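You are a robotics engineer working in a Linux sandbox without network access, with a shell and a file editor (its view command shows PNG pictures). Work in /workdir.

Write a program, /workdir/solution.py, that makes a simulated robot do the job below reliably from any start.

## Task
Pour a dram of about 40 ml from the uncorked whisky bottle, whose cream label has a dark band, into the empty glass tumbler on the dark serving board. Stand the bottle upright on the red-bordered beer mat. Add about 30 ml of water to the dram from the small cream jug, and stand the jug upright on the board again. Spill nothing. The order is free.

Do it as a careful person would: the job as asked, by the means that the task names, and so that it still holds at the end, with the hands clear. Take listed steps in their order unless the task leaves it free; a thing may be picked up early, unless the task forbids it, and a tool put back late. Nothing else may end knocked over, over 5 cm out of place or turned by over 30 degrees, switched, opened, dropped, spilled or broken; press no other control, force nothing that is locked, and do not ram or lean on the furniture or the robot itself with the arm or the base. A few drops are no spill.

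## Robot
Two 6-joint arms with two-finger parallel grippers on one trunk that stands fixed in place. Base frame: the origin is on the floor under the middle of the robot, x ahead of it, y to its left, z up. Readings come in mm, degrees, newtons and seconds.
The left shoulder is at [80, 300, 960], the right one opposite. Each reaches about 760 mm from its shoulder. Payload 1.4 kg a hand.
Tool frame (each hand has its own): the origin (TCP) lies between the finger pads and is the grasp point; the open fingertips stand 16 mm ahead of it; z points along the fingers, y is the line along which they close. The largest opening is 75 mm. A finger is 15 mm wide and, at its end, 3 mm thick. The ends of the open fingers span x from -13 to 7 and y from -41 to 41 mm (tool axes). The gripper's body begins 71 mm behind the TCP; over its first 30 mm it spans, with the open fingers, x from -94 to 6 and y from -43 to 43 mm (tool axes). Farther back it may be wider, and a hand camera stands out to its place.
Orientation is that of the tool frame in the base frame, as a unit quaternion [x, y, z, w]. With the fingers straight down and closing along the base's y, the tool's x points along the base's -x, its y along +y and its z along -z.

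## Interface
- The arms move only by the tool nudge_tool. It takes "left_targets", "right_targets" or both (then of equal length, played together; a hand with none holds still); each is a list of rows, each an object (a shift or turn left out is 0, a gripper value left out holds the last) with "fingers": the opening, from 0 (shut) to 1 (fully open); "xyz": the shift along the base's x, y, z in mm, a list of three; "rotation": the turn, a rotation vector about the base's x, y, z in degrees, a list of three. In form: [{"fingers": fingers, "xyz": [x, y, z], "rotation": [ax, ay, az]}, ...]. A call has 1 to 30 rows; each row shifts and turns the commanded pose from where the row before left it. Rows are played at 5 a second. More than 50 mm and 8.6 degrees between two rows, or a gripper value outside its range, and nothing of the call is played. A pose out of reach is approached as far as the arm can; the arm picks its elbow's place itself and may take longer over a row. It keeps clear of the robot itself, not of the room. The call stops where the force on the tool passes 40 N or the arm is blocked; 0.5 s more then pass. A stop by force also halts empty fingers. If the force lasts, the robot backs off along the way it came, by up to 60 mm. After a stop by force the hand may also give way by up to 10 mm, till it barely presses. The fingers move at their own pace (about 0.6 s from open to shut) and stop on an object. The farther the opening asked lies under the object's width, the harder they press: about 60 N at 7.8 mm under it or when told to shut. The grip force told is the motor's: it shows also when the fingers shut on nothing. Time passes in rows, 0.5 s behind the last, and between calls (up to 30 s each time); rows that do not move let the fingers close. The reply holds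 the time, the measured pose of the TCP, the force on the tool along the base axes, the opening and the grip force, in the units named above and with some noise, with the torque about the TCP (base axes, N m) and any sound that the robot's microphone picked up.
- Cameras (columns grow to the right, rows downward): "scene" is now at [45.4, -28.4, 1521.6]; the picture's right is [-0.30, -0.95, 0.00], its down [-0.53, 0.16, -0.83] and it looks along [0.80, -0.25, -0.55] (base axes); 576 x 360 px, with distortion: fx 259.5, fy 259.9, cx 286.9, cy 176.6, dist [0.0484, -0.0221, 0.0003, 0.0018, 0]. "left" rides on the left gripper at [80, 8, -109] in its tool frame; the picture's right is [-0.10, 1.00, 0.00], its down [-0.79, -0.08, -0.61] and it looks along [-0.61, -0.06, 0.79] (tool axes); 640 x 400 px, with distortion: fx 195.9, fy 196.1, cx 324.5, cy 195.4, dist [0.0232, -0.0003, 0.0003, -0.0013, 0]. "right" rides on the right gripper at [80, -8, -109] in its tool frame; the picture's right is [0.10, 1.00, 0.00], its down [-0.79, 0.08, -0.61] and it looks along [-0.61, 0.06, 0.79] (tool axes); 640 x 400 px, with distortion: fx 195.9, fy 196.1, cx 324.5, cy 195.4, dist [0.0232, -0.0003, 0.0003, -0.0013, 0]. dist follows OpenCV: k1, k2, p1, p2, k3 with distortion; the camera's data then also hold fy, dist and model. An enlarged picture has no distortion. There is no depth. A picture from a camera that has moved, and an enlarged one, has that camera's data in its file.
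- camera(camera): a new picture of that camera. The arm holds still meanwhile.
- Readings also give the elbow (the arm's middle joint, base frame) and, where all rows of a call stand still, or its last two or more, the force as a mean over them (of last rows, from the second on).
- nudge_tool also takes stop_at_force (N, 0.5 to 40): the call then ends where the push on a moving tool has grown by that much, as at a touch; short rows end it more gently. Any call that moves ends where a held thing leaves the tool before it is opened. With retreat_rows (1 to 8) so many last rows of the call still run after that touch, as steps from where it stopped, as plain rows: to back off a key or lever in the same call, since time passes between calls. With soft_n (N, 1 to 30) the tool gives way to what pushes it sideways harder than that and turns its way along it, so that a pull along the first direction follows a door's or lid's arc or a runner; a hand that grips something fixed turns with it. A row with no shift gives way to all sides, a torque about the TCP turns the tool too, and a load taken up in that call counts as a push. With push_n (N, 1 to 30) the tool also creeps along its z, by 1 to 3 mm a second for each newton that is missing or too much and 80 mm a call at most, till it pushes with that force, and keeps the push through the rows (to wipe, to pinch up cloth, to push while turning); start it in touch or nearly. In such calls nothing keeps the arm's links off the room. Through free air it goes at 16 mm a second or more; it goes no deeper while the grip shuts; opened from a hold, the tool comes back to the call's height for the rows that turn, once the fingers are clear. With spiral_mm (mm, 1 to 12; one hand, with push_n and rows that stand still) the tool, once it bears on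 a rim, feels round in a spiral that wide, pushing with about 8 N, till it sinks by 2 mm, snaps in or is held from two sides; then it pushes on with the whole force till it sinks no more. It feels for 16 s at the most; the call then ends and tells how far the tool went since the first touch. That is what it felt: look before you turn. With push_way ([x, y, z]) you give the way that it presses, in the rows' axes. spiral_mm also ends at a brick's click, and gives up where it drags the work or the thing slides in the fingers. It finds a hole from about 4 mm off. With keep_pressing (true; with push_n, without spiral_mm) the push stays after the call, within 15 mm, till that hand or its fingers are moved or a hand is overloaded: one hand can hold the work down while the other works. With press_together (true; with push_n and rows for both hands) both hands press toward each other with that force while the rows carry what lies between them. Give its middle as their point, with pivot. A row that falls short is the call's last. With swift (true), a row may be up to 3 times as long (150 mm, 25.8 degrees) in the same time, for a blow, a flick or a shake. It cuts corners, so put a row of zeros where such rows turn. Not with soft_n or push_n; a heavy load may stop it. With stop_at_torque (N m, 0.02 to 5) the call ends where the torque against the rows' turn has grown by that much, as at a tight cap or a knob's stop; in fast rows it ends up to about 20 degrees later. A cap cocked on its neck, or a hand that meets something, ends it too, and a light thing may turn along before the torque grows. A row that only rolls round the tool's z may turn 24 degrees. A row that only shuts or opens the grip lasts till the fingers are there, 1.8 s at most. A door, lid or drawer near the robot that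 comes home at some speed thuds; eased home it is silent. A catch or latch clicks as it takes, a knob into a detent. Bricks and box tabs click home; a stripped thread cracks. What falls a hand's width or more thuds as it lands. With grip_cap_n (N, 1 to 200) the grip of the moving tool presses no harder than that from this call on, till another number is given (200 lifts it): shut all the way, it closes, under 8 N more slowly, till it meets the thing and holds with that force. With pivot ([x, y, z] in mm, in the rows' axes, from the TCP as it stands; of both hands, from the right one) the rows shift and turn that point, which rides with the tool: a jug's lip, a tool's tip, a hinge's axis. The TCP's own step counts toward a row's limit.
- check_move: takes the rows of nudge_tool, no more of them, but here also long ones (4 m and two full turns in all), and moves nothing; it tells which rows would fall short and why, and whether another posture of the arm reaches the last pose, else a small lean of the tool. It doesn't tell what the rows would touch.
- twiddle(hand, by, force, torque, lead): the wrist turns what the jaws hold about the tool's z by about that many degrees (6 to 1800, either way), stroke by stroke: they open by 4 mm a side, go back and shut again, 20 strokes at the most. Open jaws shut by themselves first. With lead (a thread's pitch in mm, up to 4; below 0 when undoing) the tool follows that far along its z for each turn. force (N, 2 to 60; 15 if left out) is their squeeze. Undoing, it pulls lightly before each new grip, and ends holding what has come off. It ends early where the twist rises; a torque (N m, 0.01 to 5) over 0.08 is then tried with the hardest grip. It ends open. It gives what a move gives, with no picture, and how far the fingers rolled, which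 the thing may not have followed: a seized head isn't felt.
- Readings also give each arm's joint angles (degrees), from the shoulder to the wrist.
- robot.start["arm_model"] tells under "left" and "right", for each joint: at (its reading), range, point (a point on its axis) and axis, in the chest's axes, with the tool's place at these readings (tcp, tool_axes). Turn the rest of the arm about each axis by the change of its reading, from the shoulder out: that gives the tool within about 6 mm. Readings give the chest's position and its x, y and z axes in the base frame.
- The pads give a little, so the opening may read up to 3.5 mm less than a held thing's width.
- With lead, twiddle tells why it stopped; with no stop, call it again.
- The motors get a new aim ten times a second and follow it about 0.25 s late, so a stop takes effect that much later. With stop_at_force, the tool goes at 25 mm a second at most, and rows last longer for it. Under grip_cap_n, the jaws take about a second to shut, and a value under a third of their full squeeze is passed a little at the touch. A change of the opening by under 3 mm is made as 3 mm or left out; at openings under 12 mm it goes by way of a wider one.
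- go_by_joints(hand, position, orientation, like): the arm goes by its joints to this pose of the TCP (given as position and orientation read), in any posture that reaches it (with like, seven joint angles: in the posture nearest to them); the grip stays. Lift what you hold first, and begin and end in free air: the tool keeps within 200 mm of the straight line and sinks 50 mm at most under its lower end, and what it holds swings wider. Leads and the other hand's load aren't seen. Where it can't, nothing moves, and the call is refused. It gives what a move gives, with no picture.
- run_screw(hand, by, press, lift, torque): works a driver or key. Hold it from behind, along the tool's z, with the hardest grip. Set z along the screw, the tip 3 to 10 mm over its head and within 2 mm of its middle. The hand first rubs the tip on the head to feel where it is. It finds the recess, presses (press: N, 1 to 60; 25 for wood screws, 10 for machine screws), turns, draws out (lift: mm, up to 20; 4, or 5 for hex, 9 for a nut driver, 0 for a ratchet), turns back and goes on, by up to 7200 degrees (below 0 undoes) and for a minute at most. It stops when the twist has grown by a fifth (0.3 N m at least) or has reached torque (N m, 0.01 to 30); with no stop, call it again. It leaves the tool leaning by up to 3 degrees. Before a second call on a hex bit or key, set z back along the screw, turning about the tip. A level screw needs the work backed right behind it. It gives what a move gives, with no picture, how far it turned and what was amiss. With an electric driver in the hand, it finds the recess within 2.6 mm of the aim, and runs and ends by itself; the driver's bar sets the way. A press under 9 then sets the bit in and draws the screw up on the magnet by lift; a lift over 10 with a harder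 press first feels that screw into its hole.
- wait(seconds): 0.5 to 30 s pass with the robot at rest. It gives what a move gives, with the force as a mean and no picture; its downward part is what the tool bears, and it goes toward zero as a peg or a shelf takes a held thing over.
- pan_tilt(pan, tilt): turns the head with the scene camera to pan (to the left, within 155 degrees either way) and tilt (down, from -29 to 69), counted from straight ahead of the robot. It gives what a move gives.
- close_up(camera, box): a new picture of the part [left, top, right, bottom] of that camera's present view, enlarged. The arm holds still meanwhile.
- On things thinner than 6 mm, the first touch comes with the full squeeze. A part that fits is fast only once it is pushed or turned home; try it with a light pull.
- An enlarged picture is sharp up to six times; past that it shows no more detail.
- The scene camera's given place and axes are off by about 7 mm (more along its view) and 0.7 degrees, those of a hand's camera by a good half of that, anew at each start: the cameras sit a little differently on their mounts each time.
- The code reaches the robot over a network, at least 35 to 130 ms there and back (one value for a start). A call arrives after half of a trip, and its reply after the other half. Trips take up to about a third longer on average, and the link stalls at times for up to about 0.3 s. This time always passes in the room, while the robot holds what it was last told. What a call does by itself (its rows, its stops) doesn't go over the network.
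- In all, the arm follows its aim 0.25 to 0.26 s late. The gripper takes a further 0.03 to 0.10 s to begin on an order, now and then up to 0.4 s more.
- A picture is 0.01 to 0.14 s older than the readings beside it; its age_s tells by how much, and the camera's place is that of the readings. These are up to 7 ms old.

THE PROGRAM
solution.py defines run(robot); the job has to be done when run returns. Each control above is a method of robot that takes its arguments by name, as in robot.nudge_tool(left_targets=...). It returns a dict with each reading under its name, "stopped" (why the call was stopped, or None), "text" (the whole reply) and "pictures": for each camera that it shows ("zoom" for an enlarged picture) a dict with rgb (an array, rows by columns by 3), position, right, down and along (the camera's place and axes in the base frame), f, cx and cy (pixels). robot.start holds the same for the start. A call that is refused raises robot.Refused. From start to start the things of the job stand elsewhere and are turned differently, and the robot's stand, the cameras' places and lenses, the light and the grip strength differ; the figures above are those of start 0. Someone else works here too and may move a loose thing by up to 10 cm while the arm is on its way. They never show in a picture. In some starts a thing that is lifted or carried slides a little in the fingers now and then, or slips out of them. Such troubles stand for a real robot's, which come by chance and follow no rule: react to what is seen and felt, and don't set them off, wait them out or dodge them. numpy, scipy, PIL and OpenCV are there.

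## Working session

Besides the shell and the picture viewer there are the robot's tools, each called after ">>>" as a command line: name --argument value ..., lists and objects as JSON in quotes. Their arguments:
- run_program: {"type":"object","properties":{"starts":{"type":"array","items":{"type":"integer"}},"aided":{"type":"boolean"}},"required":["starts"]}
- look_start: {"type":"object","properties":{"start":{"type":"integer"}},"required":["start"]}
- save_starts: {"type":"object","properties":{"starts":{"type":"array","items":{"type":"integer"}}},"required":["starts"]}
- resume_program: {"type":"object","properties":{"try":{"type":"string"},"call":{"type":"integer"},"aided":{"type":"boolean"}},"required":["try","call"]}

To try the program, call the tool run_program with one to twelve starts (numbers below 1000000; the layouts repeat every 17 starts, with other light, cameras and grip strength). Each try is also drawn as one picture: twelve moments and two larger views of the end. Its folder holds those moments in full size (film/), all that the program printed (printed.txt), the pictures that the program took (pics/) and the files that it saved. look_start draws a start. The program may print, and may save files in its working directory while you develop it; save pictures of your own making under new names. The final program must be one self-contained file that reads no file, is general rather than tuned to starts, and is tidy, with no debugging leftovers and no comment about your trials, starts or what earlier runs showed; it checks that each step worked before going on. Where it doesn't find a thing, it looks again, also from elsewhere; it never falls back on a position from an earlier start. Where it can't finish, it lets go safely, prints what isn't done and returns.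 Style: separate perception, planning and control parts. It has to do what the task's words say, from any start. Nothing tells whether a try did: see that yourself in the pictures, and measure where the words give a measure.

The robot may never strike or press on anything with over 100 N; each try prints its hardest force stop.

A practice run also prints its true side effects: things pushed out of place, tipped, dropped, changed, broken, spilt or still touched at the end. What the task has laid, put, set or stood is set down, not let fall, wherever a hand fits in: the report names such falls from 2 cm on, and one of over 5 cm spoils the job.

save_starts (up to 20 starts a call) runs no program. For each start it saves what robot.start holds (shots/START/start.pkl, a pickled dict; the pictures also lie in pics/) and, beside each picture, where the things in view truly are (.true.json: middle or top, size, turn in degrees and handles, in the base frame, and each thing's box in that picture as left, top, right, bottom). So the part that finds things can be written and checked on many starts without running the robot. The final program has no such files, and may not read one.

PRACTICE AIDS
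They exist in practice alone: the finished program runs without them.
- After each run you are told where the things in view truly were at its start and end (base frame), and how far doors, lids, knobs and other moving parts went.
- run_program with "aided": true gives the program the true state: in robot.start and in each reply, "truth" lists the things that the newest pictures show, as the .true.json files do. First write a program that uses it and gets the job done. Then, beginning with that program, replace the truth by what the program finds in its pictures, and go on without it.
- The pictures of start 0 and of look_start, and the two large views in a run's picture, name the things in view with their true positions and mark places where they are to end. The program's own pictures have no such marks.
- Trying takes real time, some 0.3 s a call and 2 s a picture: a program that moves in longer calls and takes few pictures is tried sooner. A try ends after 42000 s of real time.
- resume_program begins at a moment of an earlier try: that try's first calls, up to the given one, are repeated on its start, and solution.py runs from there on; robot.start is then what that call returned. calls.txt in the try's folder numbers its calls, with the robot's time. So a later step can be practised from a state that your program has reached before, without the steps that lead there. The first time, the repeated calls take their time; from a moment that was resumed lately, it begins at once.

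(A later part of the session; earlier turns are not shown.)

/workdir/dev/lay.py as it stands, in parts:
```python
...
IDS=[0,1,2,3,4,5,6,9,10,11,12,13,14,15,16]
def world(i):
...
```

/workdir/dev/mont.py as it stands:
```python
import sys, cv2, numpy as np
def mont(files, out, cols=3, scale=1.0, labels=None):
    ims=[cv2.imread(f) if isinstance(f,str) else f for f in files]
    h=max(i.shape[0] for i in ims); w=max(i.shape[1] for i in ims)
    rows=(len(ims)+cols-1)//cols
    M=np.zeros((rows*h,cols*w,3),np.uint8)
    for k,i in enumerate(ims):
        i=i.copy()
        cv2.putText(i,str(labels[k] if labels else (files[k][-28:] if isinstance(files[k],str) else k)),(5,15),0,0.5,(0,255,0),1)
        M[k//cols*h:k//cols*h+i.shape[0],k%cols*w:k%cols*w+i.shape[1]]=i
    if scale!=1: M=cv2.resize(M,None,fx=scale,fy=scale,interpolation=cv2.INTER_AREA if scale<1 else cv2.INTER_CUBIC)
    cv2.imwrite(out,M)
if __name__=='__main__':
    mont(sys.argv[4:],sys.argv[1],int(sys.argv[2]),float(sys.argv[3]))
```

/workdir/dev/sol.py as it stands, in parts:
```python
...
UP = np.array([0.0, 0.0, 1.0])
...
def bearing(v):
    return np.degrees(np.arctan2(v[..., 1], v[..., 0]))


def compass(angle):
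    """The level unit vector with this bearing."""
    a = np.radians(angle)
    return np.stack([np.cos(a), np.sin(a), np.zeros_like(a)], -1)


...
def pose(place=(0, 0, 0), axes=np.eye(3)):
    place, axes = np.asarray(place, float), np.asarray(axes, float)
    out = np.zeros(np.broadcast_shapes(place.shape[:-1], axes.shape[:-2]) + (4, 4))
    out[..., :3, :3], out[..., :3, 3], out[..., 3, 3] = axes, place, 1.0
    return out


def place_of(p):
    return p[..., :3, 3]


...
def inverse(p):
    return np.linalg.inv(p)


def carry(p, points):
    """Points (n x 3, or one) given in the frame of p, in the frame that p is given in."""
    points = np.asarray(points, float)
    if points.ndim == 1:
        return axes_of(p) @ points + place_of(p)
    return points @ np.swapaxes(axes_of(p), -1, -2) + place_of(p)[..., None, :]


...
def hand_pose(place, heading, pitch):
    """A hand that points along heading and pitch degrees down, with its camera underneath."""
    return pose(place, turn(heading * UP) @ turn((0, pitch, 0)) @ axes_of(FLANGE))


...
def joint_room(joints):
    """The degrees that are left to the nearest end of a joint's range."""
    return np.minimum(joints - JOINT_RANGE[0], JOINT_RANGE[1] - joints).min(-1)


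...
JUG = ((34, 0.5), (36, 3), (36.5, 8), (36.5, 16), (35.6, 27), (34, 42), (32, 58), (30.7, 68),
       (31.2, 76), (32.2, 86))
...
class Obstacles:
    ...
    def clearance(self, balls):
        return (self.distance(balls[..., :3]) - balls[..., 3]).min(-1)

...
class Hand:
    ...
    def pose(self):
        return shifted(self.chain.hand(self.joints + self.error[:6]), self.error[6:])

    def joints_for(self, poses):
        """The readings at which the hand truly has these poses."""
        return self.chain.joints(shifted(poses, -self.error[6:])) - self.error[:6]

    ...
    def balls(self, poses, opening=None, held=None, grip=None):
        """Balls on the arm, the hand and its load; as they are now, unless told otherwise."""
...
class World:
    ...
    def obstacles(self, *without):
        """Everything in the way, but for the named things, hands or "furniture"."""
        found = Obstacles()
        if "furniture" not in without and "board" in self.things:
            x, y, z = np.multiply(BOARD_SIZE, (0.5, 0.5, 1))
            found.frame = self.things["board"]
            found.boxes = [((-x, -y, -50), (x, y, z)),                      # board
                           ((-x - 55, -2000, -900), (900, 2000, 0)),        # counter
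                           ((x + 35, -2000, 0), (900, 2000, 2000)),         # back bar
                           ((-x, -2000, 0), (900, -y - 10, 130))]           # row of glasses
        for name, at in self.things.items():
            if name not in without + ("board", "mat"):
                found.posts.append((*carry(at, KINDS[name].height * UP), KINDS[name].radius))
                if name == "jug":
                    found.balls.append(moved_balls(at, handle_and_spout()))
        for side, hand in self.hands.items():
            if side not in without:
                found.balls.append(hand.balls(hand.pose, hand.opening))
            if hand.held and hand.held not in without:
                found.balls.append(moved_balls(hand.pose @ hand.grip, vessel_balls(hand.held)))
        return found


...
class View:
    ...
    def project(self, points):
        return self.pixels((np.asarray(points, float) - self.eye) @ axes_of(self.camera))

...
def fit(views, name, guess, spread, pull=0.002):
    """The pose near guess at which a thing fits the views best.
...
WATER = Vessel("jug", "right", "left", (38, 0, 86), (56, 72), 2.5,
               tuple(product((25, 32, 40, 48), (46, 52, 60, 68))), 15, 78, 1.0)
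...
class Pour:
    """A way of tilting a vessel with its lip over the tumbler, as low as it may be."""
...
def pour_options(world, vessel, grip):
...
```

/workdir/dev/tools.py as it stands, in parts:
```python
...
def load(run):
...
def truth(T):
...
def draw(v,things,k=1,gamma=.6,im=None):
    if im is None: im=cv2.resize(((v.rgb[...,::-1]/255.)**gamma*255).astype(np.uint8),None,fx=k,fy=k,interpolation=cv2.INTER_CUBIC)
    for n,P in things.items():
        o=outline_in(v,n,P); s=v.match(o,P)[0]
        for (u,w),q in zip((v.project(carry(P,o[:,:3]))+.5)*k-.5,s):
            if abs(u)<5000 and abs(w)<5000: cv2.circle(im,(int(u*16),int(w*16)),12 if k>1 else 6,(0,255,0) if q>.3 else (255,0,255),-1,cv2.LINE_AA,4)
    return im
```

View /workdir/dev/m1.png

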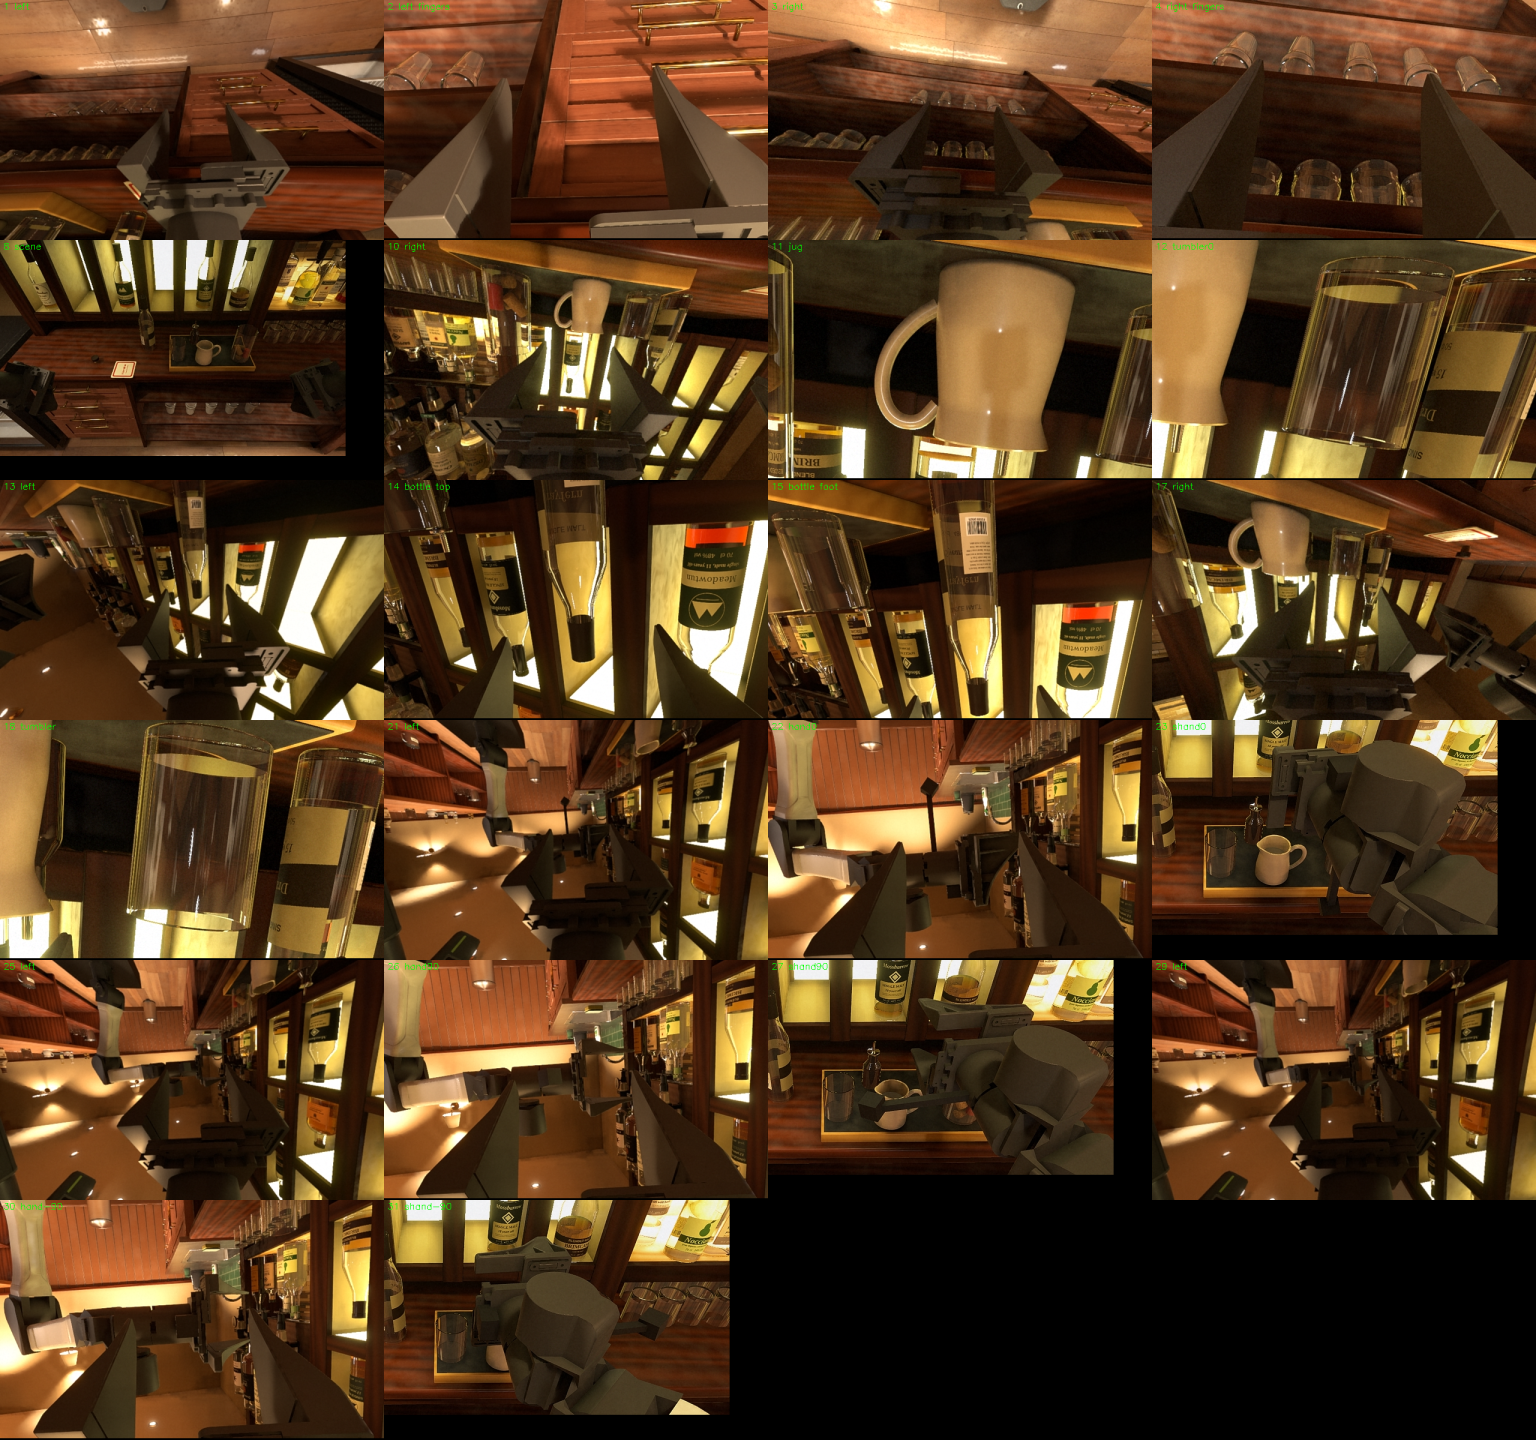

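```bash
cd /workdir/dev; cat > t13.py <<'E'
from lay import *
from dataclasses import replace
GR=[(0,25,66),(30,25,70),(40,35,72),(100,25,40),(125,30,58),(125,45,58),(135,30,58),(135,45,58),(150,40,58),(180,45,58)]
print('      ',*['%9s'%f'{d}/{p}' for d,p,z in GR])
for i in IDS:
    w=world(i); w.things['bottle']=w.things['mat']
    for side in('right','left'):
        v=replace(WATER,side=side,last_tilt=72); row=[]
        for d,p,z in GR:
            row.append('/'.join('%4.1f'%min(pour_options(w,v,inverse(hand_pose((0,0,z),-s*d,p))))[0] for s in(1,-1)).replace(' inf','   -'))
        print('%2d %s  '%(i,side[0]),*row)
E
python3 t13.py
```

```text
            0/25     30/25     40/35    100/25    125/30    125/45    135/30    135/45    150/40    180/45
 0 r      -/   -    -/   -    -/   -  0.4/ 0.2  1.5/ 0.2    -/ 0.1    -/ 0.8  1.1/ 0.1  0.9/ 0.5  1.4/ 1.4
 0 l      -/   -    -/   -    -/   -    -/   -    -/   -    -/   -    -/   -    -/   -    -/   -    -/   -
 1 r      -/   -    -/   -    -/   -  0.4/ 0.2  1.3/ 0.2    -/ 0.4    -/ 0.5    -/ 0.3  0.7/ 0.5  1.4/ 1.4
 1 l      -/   -    -/   -    -/   -    -/   -    -/   -    -/   -    -/   -    -/   -    -/   -    -/   -
 2 r      -/   -    -/   -    -/   -  0.4/ 0.2  0.3/ 0.2    -/ 0.5  0.7/ 0.5  1.7/ 0.3  0.5/ 0.5  1.4/ 1.4
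 2 l      -/   -    -/   -    -/   -  0.2/ 0.2  0.2/ 0.2    -/   -  0.3/ 0.4    -/   -  0.5/ 0.5    -/   -
 3 r      -/   -    -/   -    -/   -    -/ 0.3    -/ 0.6    -/   -    -/ 0.6    -/   -    -/   -    -/   -
 3 l      -/   -    -/   -    -/   -    -/   -    -/   -    -/   -    -/   -    -/   -    -/   -    -/   -
 4 r      -/   -    -/   -    -/   -  0.5/ 0.2  1.2/ 0.2    -/ 0.1    -/ 0.6  1.6/ 0.1  0.8/ 0.5  1.4/ 1.4
 4 l      -/   -    -/   -    -/   -  0.2/ 0.2  0.2/ 0.2    -/   -  0.3/ 0.3    -/   -    -/   -    -/   -
 5 r      -/   -    -/   -    -/   -  0.4/ 0.2    -/ 0.2    -/   -  0.9/ 0.2    -/   -    -/   -    -/   -
 5 l      -/   -    -/   -    -/   -  0.2/ 0.2    -/   -    -/   -    -/   -    -/   -    -/   -    -/   -
 6 r      -/   -    -/   -    -/   -    -/   -    -/   -    -/   -    -/   -    -/   -    -/   -    -/   -
 6 l      -/   -    -/   -    -/   -    -/   -    -/   -    -/   -    -/   -    -/   -    -/   -    -/   -
 9 r      -/   -    -/   -    -/   -  0.7/ 0.2  1.1/ 0.2    -/   -    -/ 0.2    -/   -    -/   -    -/   -
 9 l      -/   -    -/   -    -/   -  0.2/ 0.2  0.3/ 0.2    -/   -  0.4/ 0.3    -/   -    -/ 0.9    -/   -
10 r      -/   -    -/   -    -/   -  0.5/ 0.2  1.0/ 0.2    -/   -  1.2/ 0.3    -/   -  0.6/ 0.6    -/   -
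10 l      -/   -    -/   -    -/   -    -/   -    -/   -    -/   -    -/   -    -/   -    -/   -    -/   -
11 r      -/   -    -/   -    -/   -  0.3/ 0.2  1.2/ 0.2    -/   -  0.7/ 0.2    -/   -    -/   -    -/   -
11 l      -/   -    -/   -    -/   -  0.2/ 0.2  0.2/ 0.2    -/   -  0.2/ 0.2    -/   -    -/   -    -/   -
12 r      -/   -    -/   -    -/   -    -/   -    -/   -    -/   -    -/   -    -/   -    -/   -    -/   -
12 l      -/   -    -/   -    -/   -    -/   -    -/   -    -/   -    -/   -    -/   -    -/   -    -/   -
13 r      -/   -    -/   -    -/   -  0.5/ 0.2    -/ 0.2    -/   -  1.2/ 0.2    -/   -    -/   -    -/   -
13 l      -/   -    -/   -    -/   -  0.2/ 0.2  0.3/ 0.2    -/   -  0.4/ 0.3    -/   -  1.6/ 1.3    -/   -
14 r      -/   -    -/   -    -/   -    -/   -    -/   -    -/   -    -/   -    -/   -    -/   -    -/   -
14 l      -/   -    -/   -    -/   -    -/   -    -/   -    -/   -    -/   -    -/   -    -/   -    -/   -
15 r      -/   -    -/   -    -/   -  0.4/ 0.2  0.6/ 0.2  0.5/ 0.1  1.2/ 0.8  0.1/ 0.1  0.5/ 0.5  1.4/ 1.4
15 l      -/   -    -/   -    -/   -  0.2/ 0.2    -/   -    -/   -    -/   -    -/   -    -/   -    -/   -
16 r      -/   -    -/   -    -/   -  0.4/ 0.2  0.8/ 0.2    -/   -  0.9/ 0.3    -/   -  0.7/ 0.5    -/   -
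16 l      -/   -    -/   -    -/   -  0.2/ 0.2  0.2/ 0.2    -/   -  0.2/ 0.2    -/   -    -/   -    -/   -
```

```bash
cd /workdir/dev; cat > t14.py <<'E'
from lay import *
from dataclasses import replace
for i in(12,6):
  w=world(i); w.things['bottle']=w.things['mat']; print(i,carry(inverse(w.things['board']),place_of(w.things['tumbler'])))
  for side,d,p,z in(('right',-100,25,40),('right',-128,20,64),('right',128,20,64),('left',128,20,64)):
    v=replace(WATER,side=side,last_tilt=72); G=inverse(hand_pose((0,0,z),-d,p)); h=w.hands[side]; print(side,d,p)
    for b in range(0,360,10):
        P=Pour(v,G,b); poses=P.pose(w.things['tumbler'],P.tilts[::8])@inverse(G); q=h.joints_for(poses)
        if joint_room(q).max()<0 or np.abs(q[:,4]).max()>60: continue
        B=h.balls(poses,70,'jug',G)
        print('   ',b,joint_room(q).round(),'all',w.obstacles('left','right','jug','tumbler').clearance(B).round(),'things',w.obstacles('left','right','jug','tumbler','furniture').clearance(B).round())
E
python3 t14.py; python3 - <<'E'
from tools import *
ims=[]
for r in('005_start12','005_start7'):
  L=load(r)
  for t in('tileL','tileR','right'): ims.append(draw([l for l in L[5:] if l['tag']==t][0]['view'],{}))
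mont(ims,'m1.png',3,.85)
E
```

```text
12 [ 79.09 141.83  28.  ]
right -100 25
    230 [-12. -12. -12.   9.] all [-19. -26. -31. -30.] things [ 11.  -8. -22. -28.]
    240 [-12. -12.   0.  24.] all [ -7. -16. -21. -20.] things [26. 15.  1. -6.]
    250 [-12. -12.  18.  33.] all [ 2. -5. -8. -7.] things [28. 32. 27. 21.]
    260 [-12.   5.  27.  38.] all [13.  9.  7.  7.] things [33. 37. 34. 16.]
    270 [-12.  16.  31.  40.] all [25. 24. 23. 10.] things [30. 30. 27. 10.]
    280 [-12.  21.  32.  40.] all [23. 22. 24.  6.] things [23. 22. 24.  6.]
    290 [-12.  21.  30.  37.] all [26. 25. 20.  5.] things [26. 25. 20.  5.]
    300 [-12.  17.  25.  31.] all [37. 24. 14.  2.] things [37. 24. 14.  2.]
    310 [-12.   6.  15.  21.] all [36. 14. 10. -3.] things [36. 14. 10. -3.]
right -128 20
    210 [-12. -12.   5. -12.] all [-43. -44. -47. -42.] things [41. 25. 15. 11.]
    220 [-12.  10.  24.  19.] all [-33. -36. -40. -37.] things [46. 37. 19.  6.]
    230 [-12.  24.  34.  27.] all [-19. -26. -31. -30.] things [46. 37. 25. 11.]
    240 [-12.  31.  40.  27.] all [ -7. -16. -21. -20.] things [49. 34. 22. 15.]
    250 [-6. 35. 43. 27.] all [ 2. -5. -8. -7.] things [56. 32. 18.  8.]
    260 [ 4. 36. 43. 27.] all [13.  9.  7.  5.] things [45. 23. 10.  5.]
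    270 [ 4. 35. 42. 27.] all [25. 15.  5. -2.] things [30. 15.  5. -2.]
    280 [-6. 31. 37. 27.] all [23.  8.  2. -6.] things [23.  8.  2. -6.]
    290 [-12.  24.  29.  28.] all [ 26.   3.  -1. -13.] things [ 26.   3.  -1. -13.]
    300 [-12.  10.  15.  13.] all [ 16.  -1.  -4. -15.] things [ 16.  -1.  -4. -15.]
right 128 20
    110 [-12.  15.  20.  18.] all [-7. -6. -3.  4.] things [-7. -6. -3. 12.]
    120 [-12.  26.  32.  28.] all [  0.  -7. -11. -10.] things [ 4.  6.  6. -1.]
    130 [-1. 32. 39. 27.] all [ -9. -18. -23. -22.] things [ 14.   8.  -7. -10.]
    140 [ 5. 36. 43. 27.] all [-22. -29. -33. -31.] things [ 13.  -7. -18. -11.]
    150 [ 3. 36. 43. 27.] all [-35. -38. -41. -38.] things [ -2. -19. -19. -16.]
    160 [-12.  34.  42.  27.] all [-45. -46. -48. -42.] things [-15. -24. -19. -23.]
    170 [-12.  29.  38.  27.] all [-52. -52. -51. -45.] things [-23. -19. -27. -22.]
    180 [-12.  21.  32.  27.] all [-55. -55. -53. -46.] things [-20. -15. -17. -13.]
    190 [-12.   4.  20.  13.] all [-54. -55. -53. -45.] things [ -9.  -9.  -5. -15.]
left 128 20
    70 [-12.   5.  15.  14.] all [-17. -39. -23.  -2.] things [-17. -39. -23.  -2.]
    80 [-12.  15.  24.  24.] all [-17. -39. -23.  -2.] things [-17. -39. -23.  -2.]
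    90 [-12.  20.  29.  28.] all [-15. -30. -23.  -1.] things [-15. -30. -23.  -1.]
    100 [-12.  20.  30.  29.] all [-14. -20. -14.   4.] things [-14. -20. -14.   4.]
    110 [-12.  16.  28.  26.] all [-7. -6. -3.  4.] things [-7. -6. -3. 12.]
    120 [-12.   6.  22.  19.] all [  0.  -7. -11. -10.] things [ 4.  6.  6. -1.]
    130 [-12. -12.  10.   2.] all [ -9. -18. -23. -22.] things [ 14.   8.  -7. -10.]
6 [ 59.2  144.22  28.  ]
right -100 25
    260 [-12. -12. -12.  12.] all [33. 29. 27. 27.] things [44. 44. 38. 27.]
    270 [-12. -12.  -6.  18.] all [44. 43. 34. 18.] things [44. 43. 34. 18.]
    280 [-12. -12.   3.  19.] all [52. 43. 30. 11.] things [52. 43. 30. 11.]
    290 [-12. -12.   1.  15.] all [52. 39. 27.  7.] things [52. 39. 27.  7.]
    300 [-12. -12. -12.   5.] all [46. 34. 22.  5.] things [46. 34. 22.  5.]
right -128 20
    240 [-12. -12.  14.  11.] all [13.  4. -1.  0.] things [60. 37. 25. 19.]
    250 [-12.   7.  21.  20.] all [22. 15. 12. 13.] things [53. 33. 22. 15.]
    260 [-12.  12.  24.  23.] all [33. 29. 20. 10.] things [44. 31. 20. 10.]
    270 [-12.  11.  22.  22.] all [44. 25. 12.  6.] things [44. 25. 12.  6.]
    280 [-12.   4.  16.  16.] all [52. 17.  6. -1.] things [52. 17.  6. -1.]
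    290 [-12. -12.   2.  -0.] all [50.  9.  2. -6.] things [50.  9.  2. -6.]
right 128 20
    130 [-12.  -4.  12.  11.] all [-2.  0. -3. -2.] things [-2.  0.  3.  5.]
    140 [-12.   9.  20.  20.] all [ -2.  -9. -13. -12.] things [ 8. 12. -1. -5.]
    150 [-12.  12.  23.  23.] all [-15. -18. -21. -19.] things [ 18.  -1. -13. -10.]
    160 [-12.  10.  23.  22.] all [-25. -26. -28. -23.] things [  4. -13. -18. -13.]
    170 [-12.   0.  18.  16.] all [-32. -32. -31. -25.] things [ -9. -22. -16. -20.]
    180 [-12. -12.   7.   0.] all [-35. -36. -33. -26.] things [-19. -20. -23. -23.]
left 128 20
    70 [-12.  12.  20.  19.] all [-15. -30. -22.  -0.] things [-15. -30. -22.  -0.]
    80 [-12.  22.  29.  29.] all [-17. -39. -24.  -2.] things [-17. -39. -24.  -2.]
    90 [-12.  27.  35.  31.] all [-18. -39. -24.  -2.] things [-18. -39. -24.  -2.]
    100 [-12.  29.  37.  30.] all [-17. -35. -29.  -2.] things [-17. -35. -29.  -2.]
    110 [-12.  27.  36.  30.] all [-14. -26. -19.   3.] things [-14. -26. -19.   3.]
    120 [-12.  23.  33.  31.] all [-12. -12.  -9.   8.] things [-12. -12.  -9.   8.]
    130 [-12.  13.  26.  23.] all [-2.  0. -3. -2.] things [-2.  0.  3.  5.]
    140 [-12. -12.  13.   5.] all [ -2.  -9. -13. -12.] things [ 8. 12. -1. -5.]
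```

View /workdir/dev/m1.png

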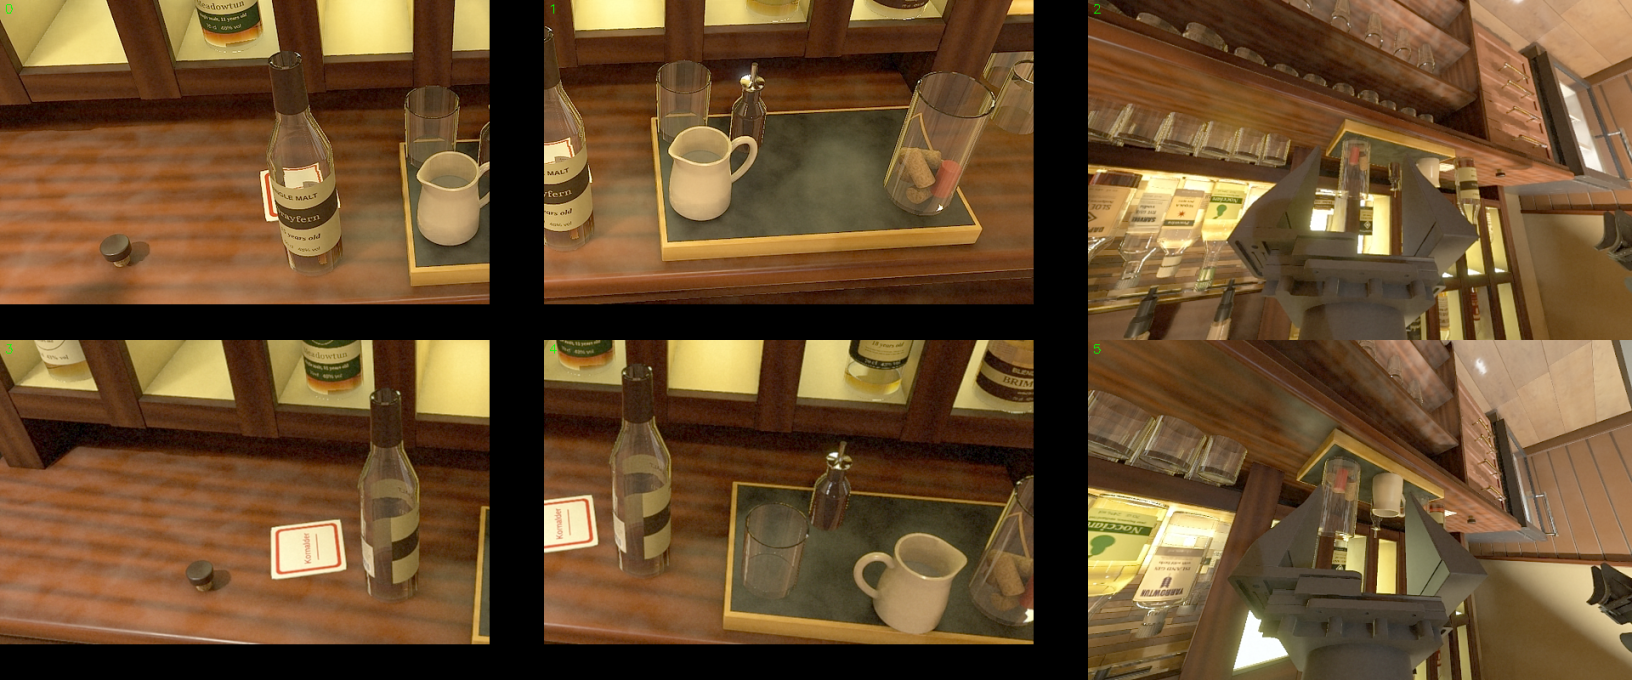

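```bash
cd /workdir/dev; python3 - <<'E'
from tools import *
ims=[];lab=[]
for r in sorted(glob.glob('../runs/00[456]_*')):
  L=load(os.path.basename(r)); l=[l for l in L[5:] if 'jug' in l['tag'] and 'R ' not in l['tag']]
  T=truth(L[-1]['truth'])
  if not l or 'jug' not in T: continue
  v=l[0]['view']; f=fit([v],'jug',T['jug'],(12,12,0,0,0,3)).pose
  im=draw(v,{},gamma=.8)
  for z in(40,50,60,70):
    u=v.project(carry(f,compass(bearing(carry(inverse(f),v.eye))+180)*(np.interp(z,*np.array(JUG).T[::-1])-3.2)+z*UP)); cv2.circle(im,tuple(u.round().astype(int).tolist()),1,(255,0,0),-1)
  c=v.project(carry(f,86*UP)).astype(int); ims.append(im[max(0,c[1]-60):c[1]+60,c[0]-80:c[0]+80]); lab.append(r[17:])
mont(ims,'m1.png',6,1.5,lab)
E
```

```text
(no output)
```

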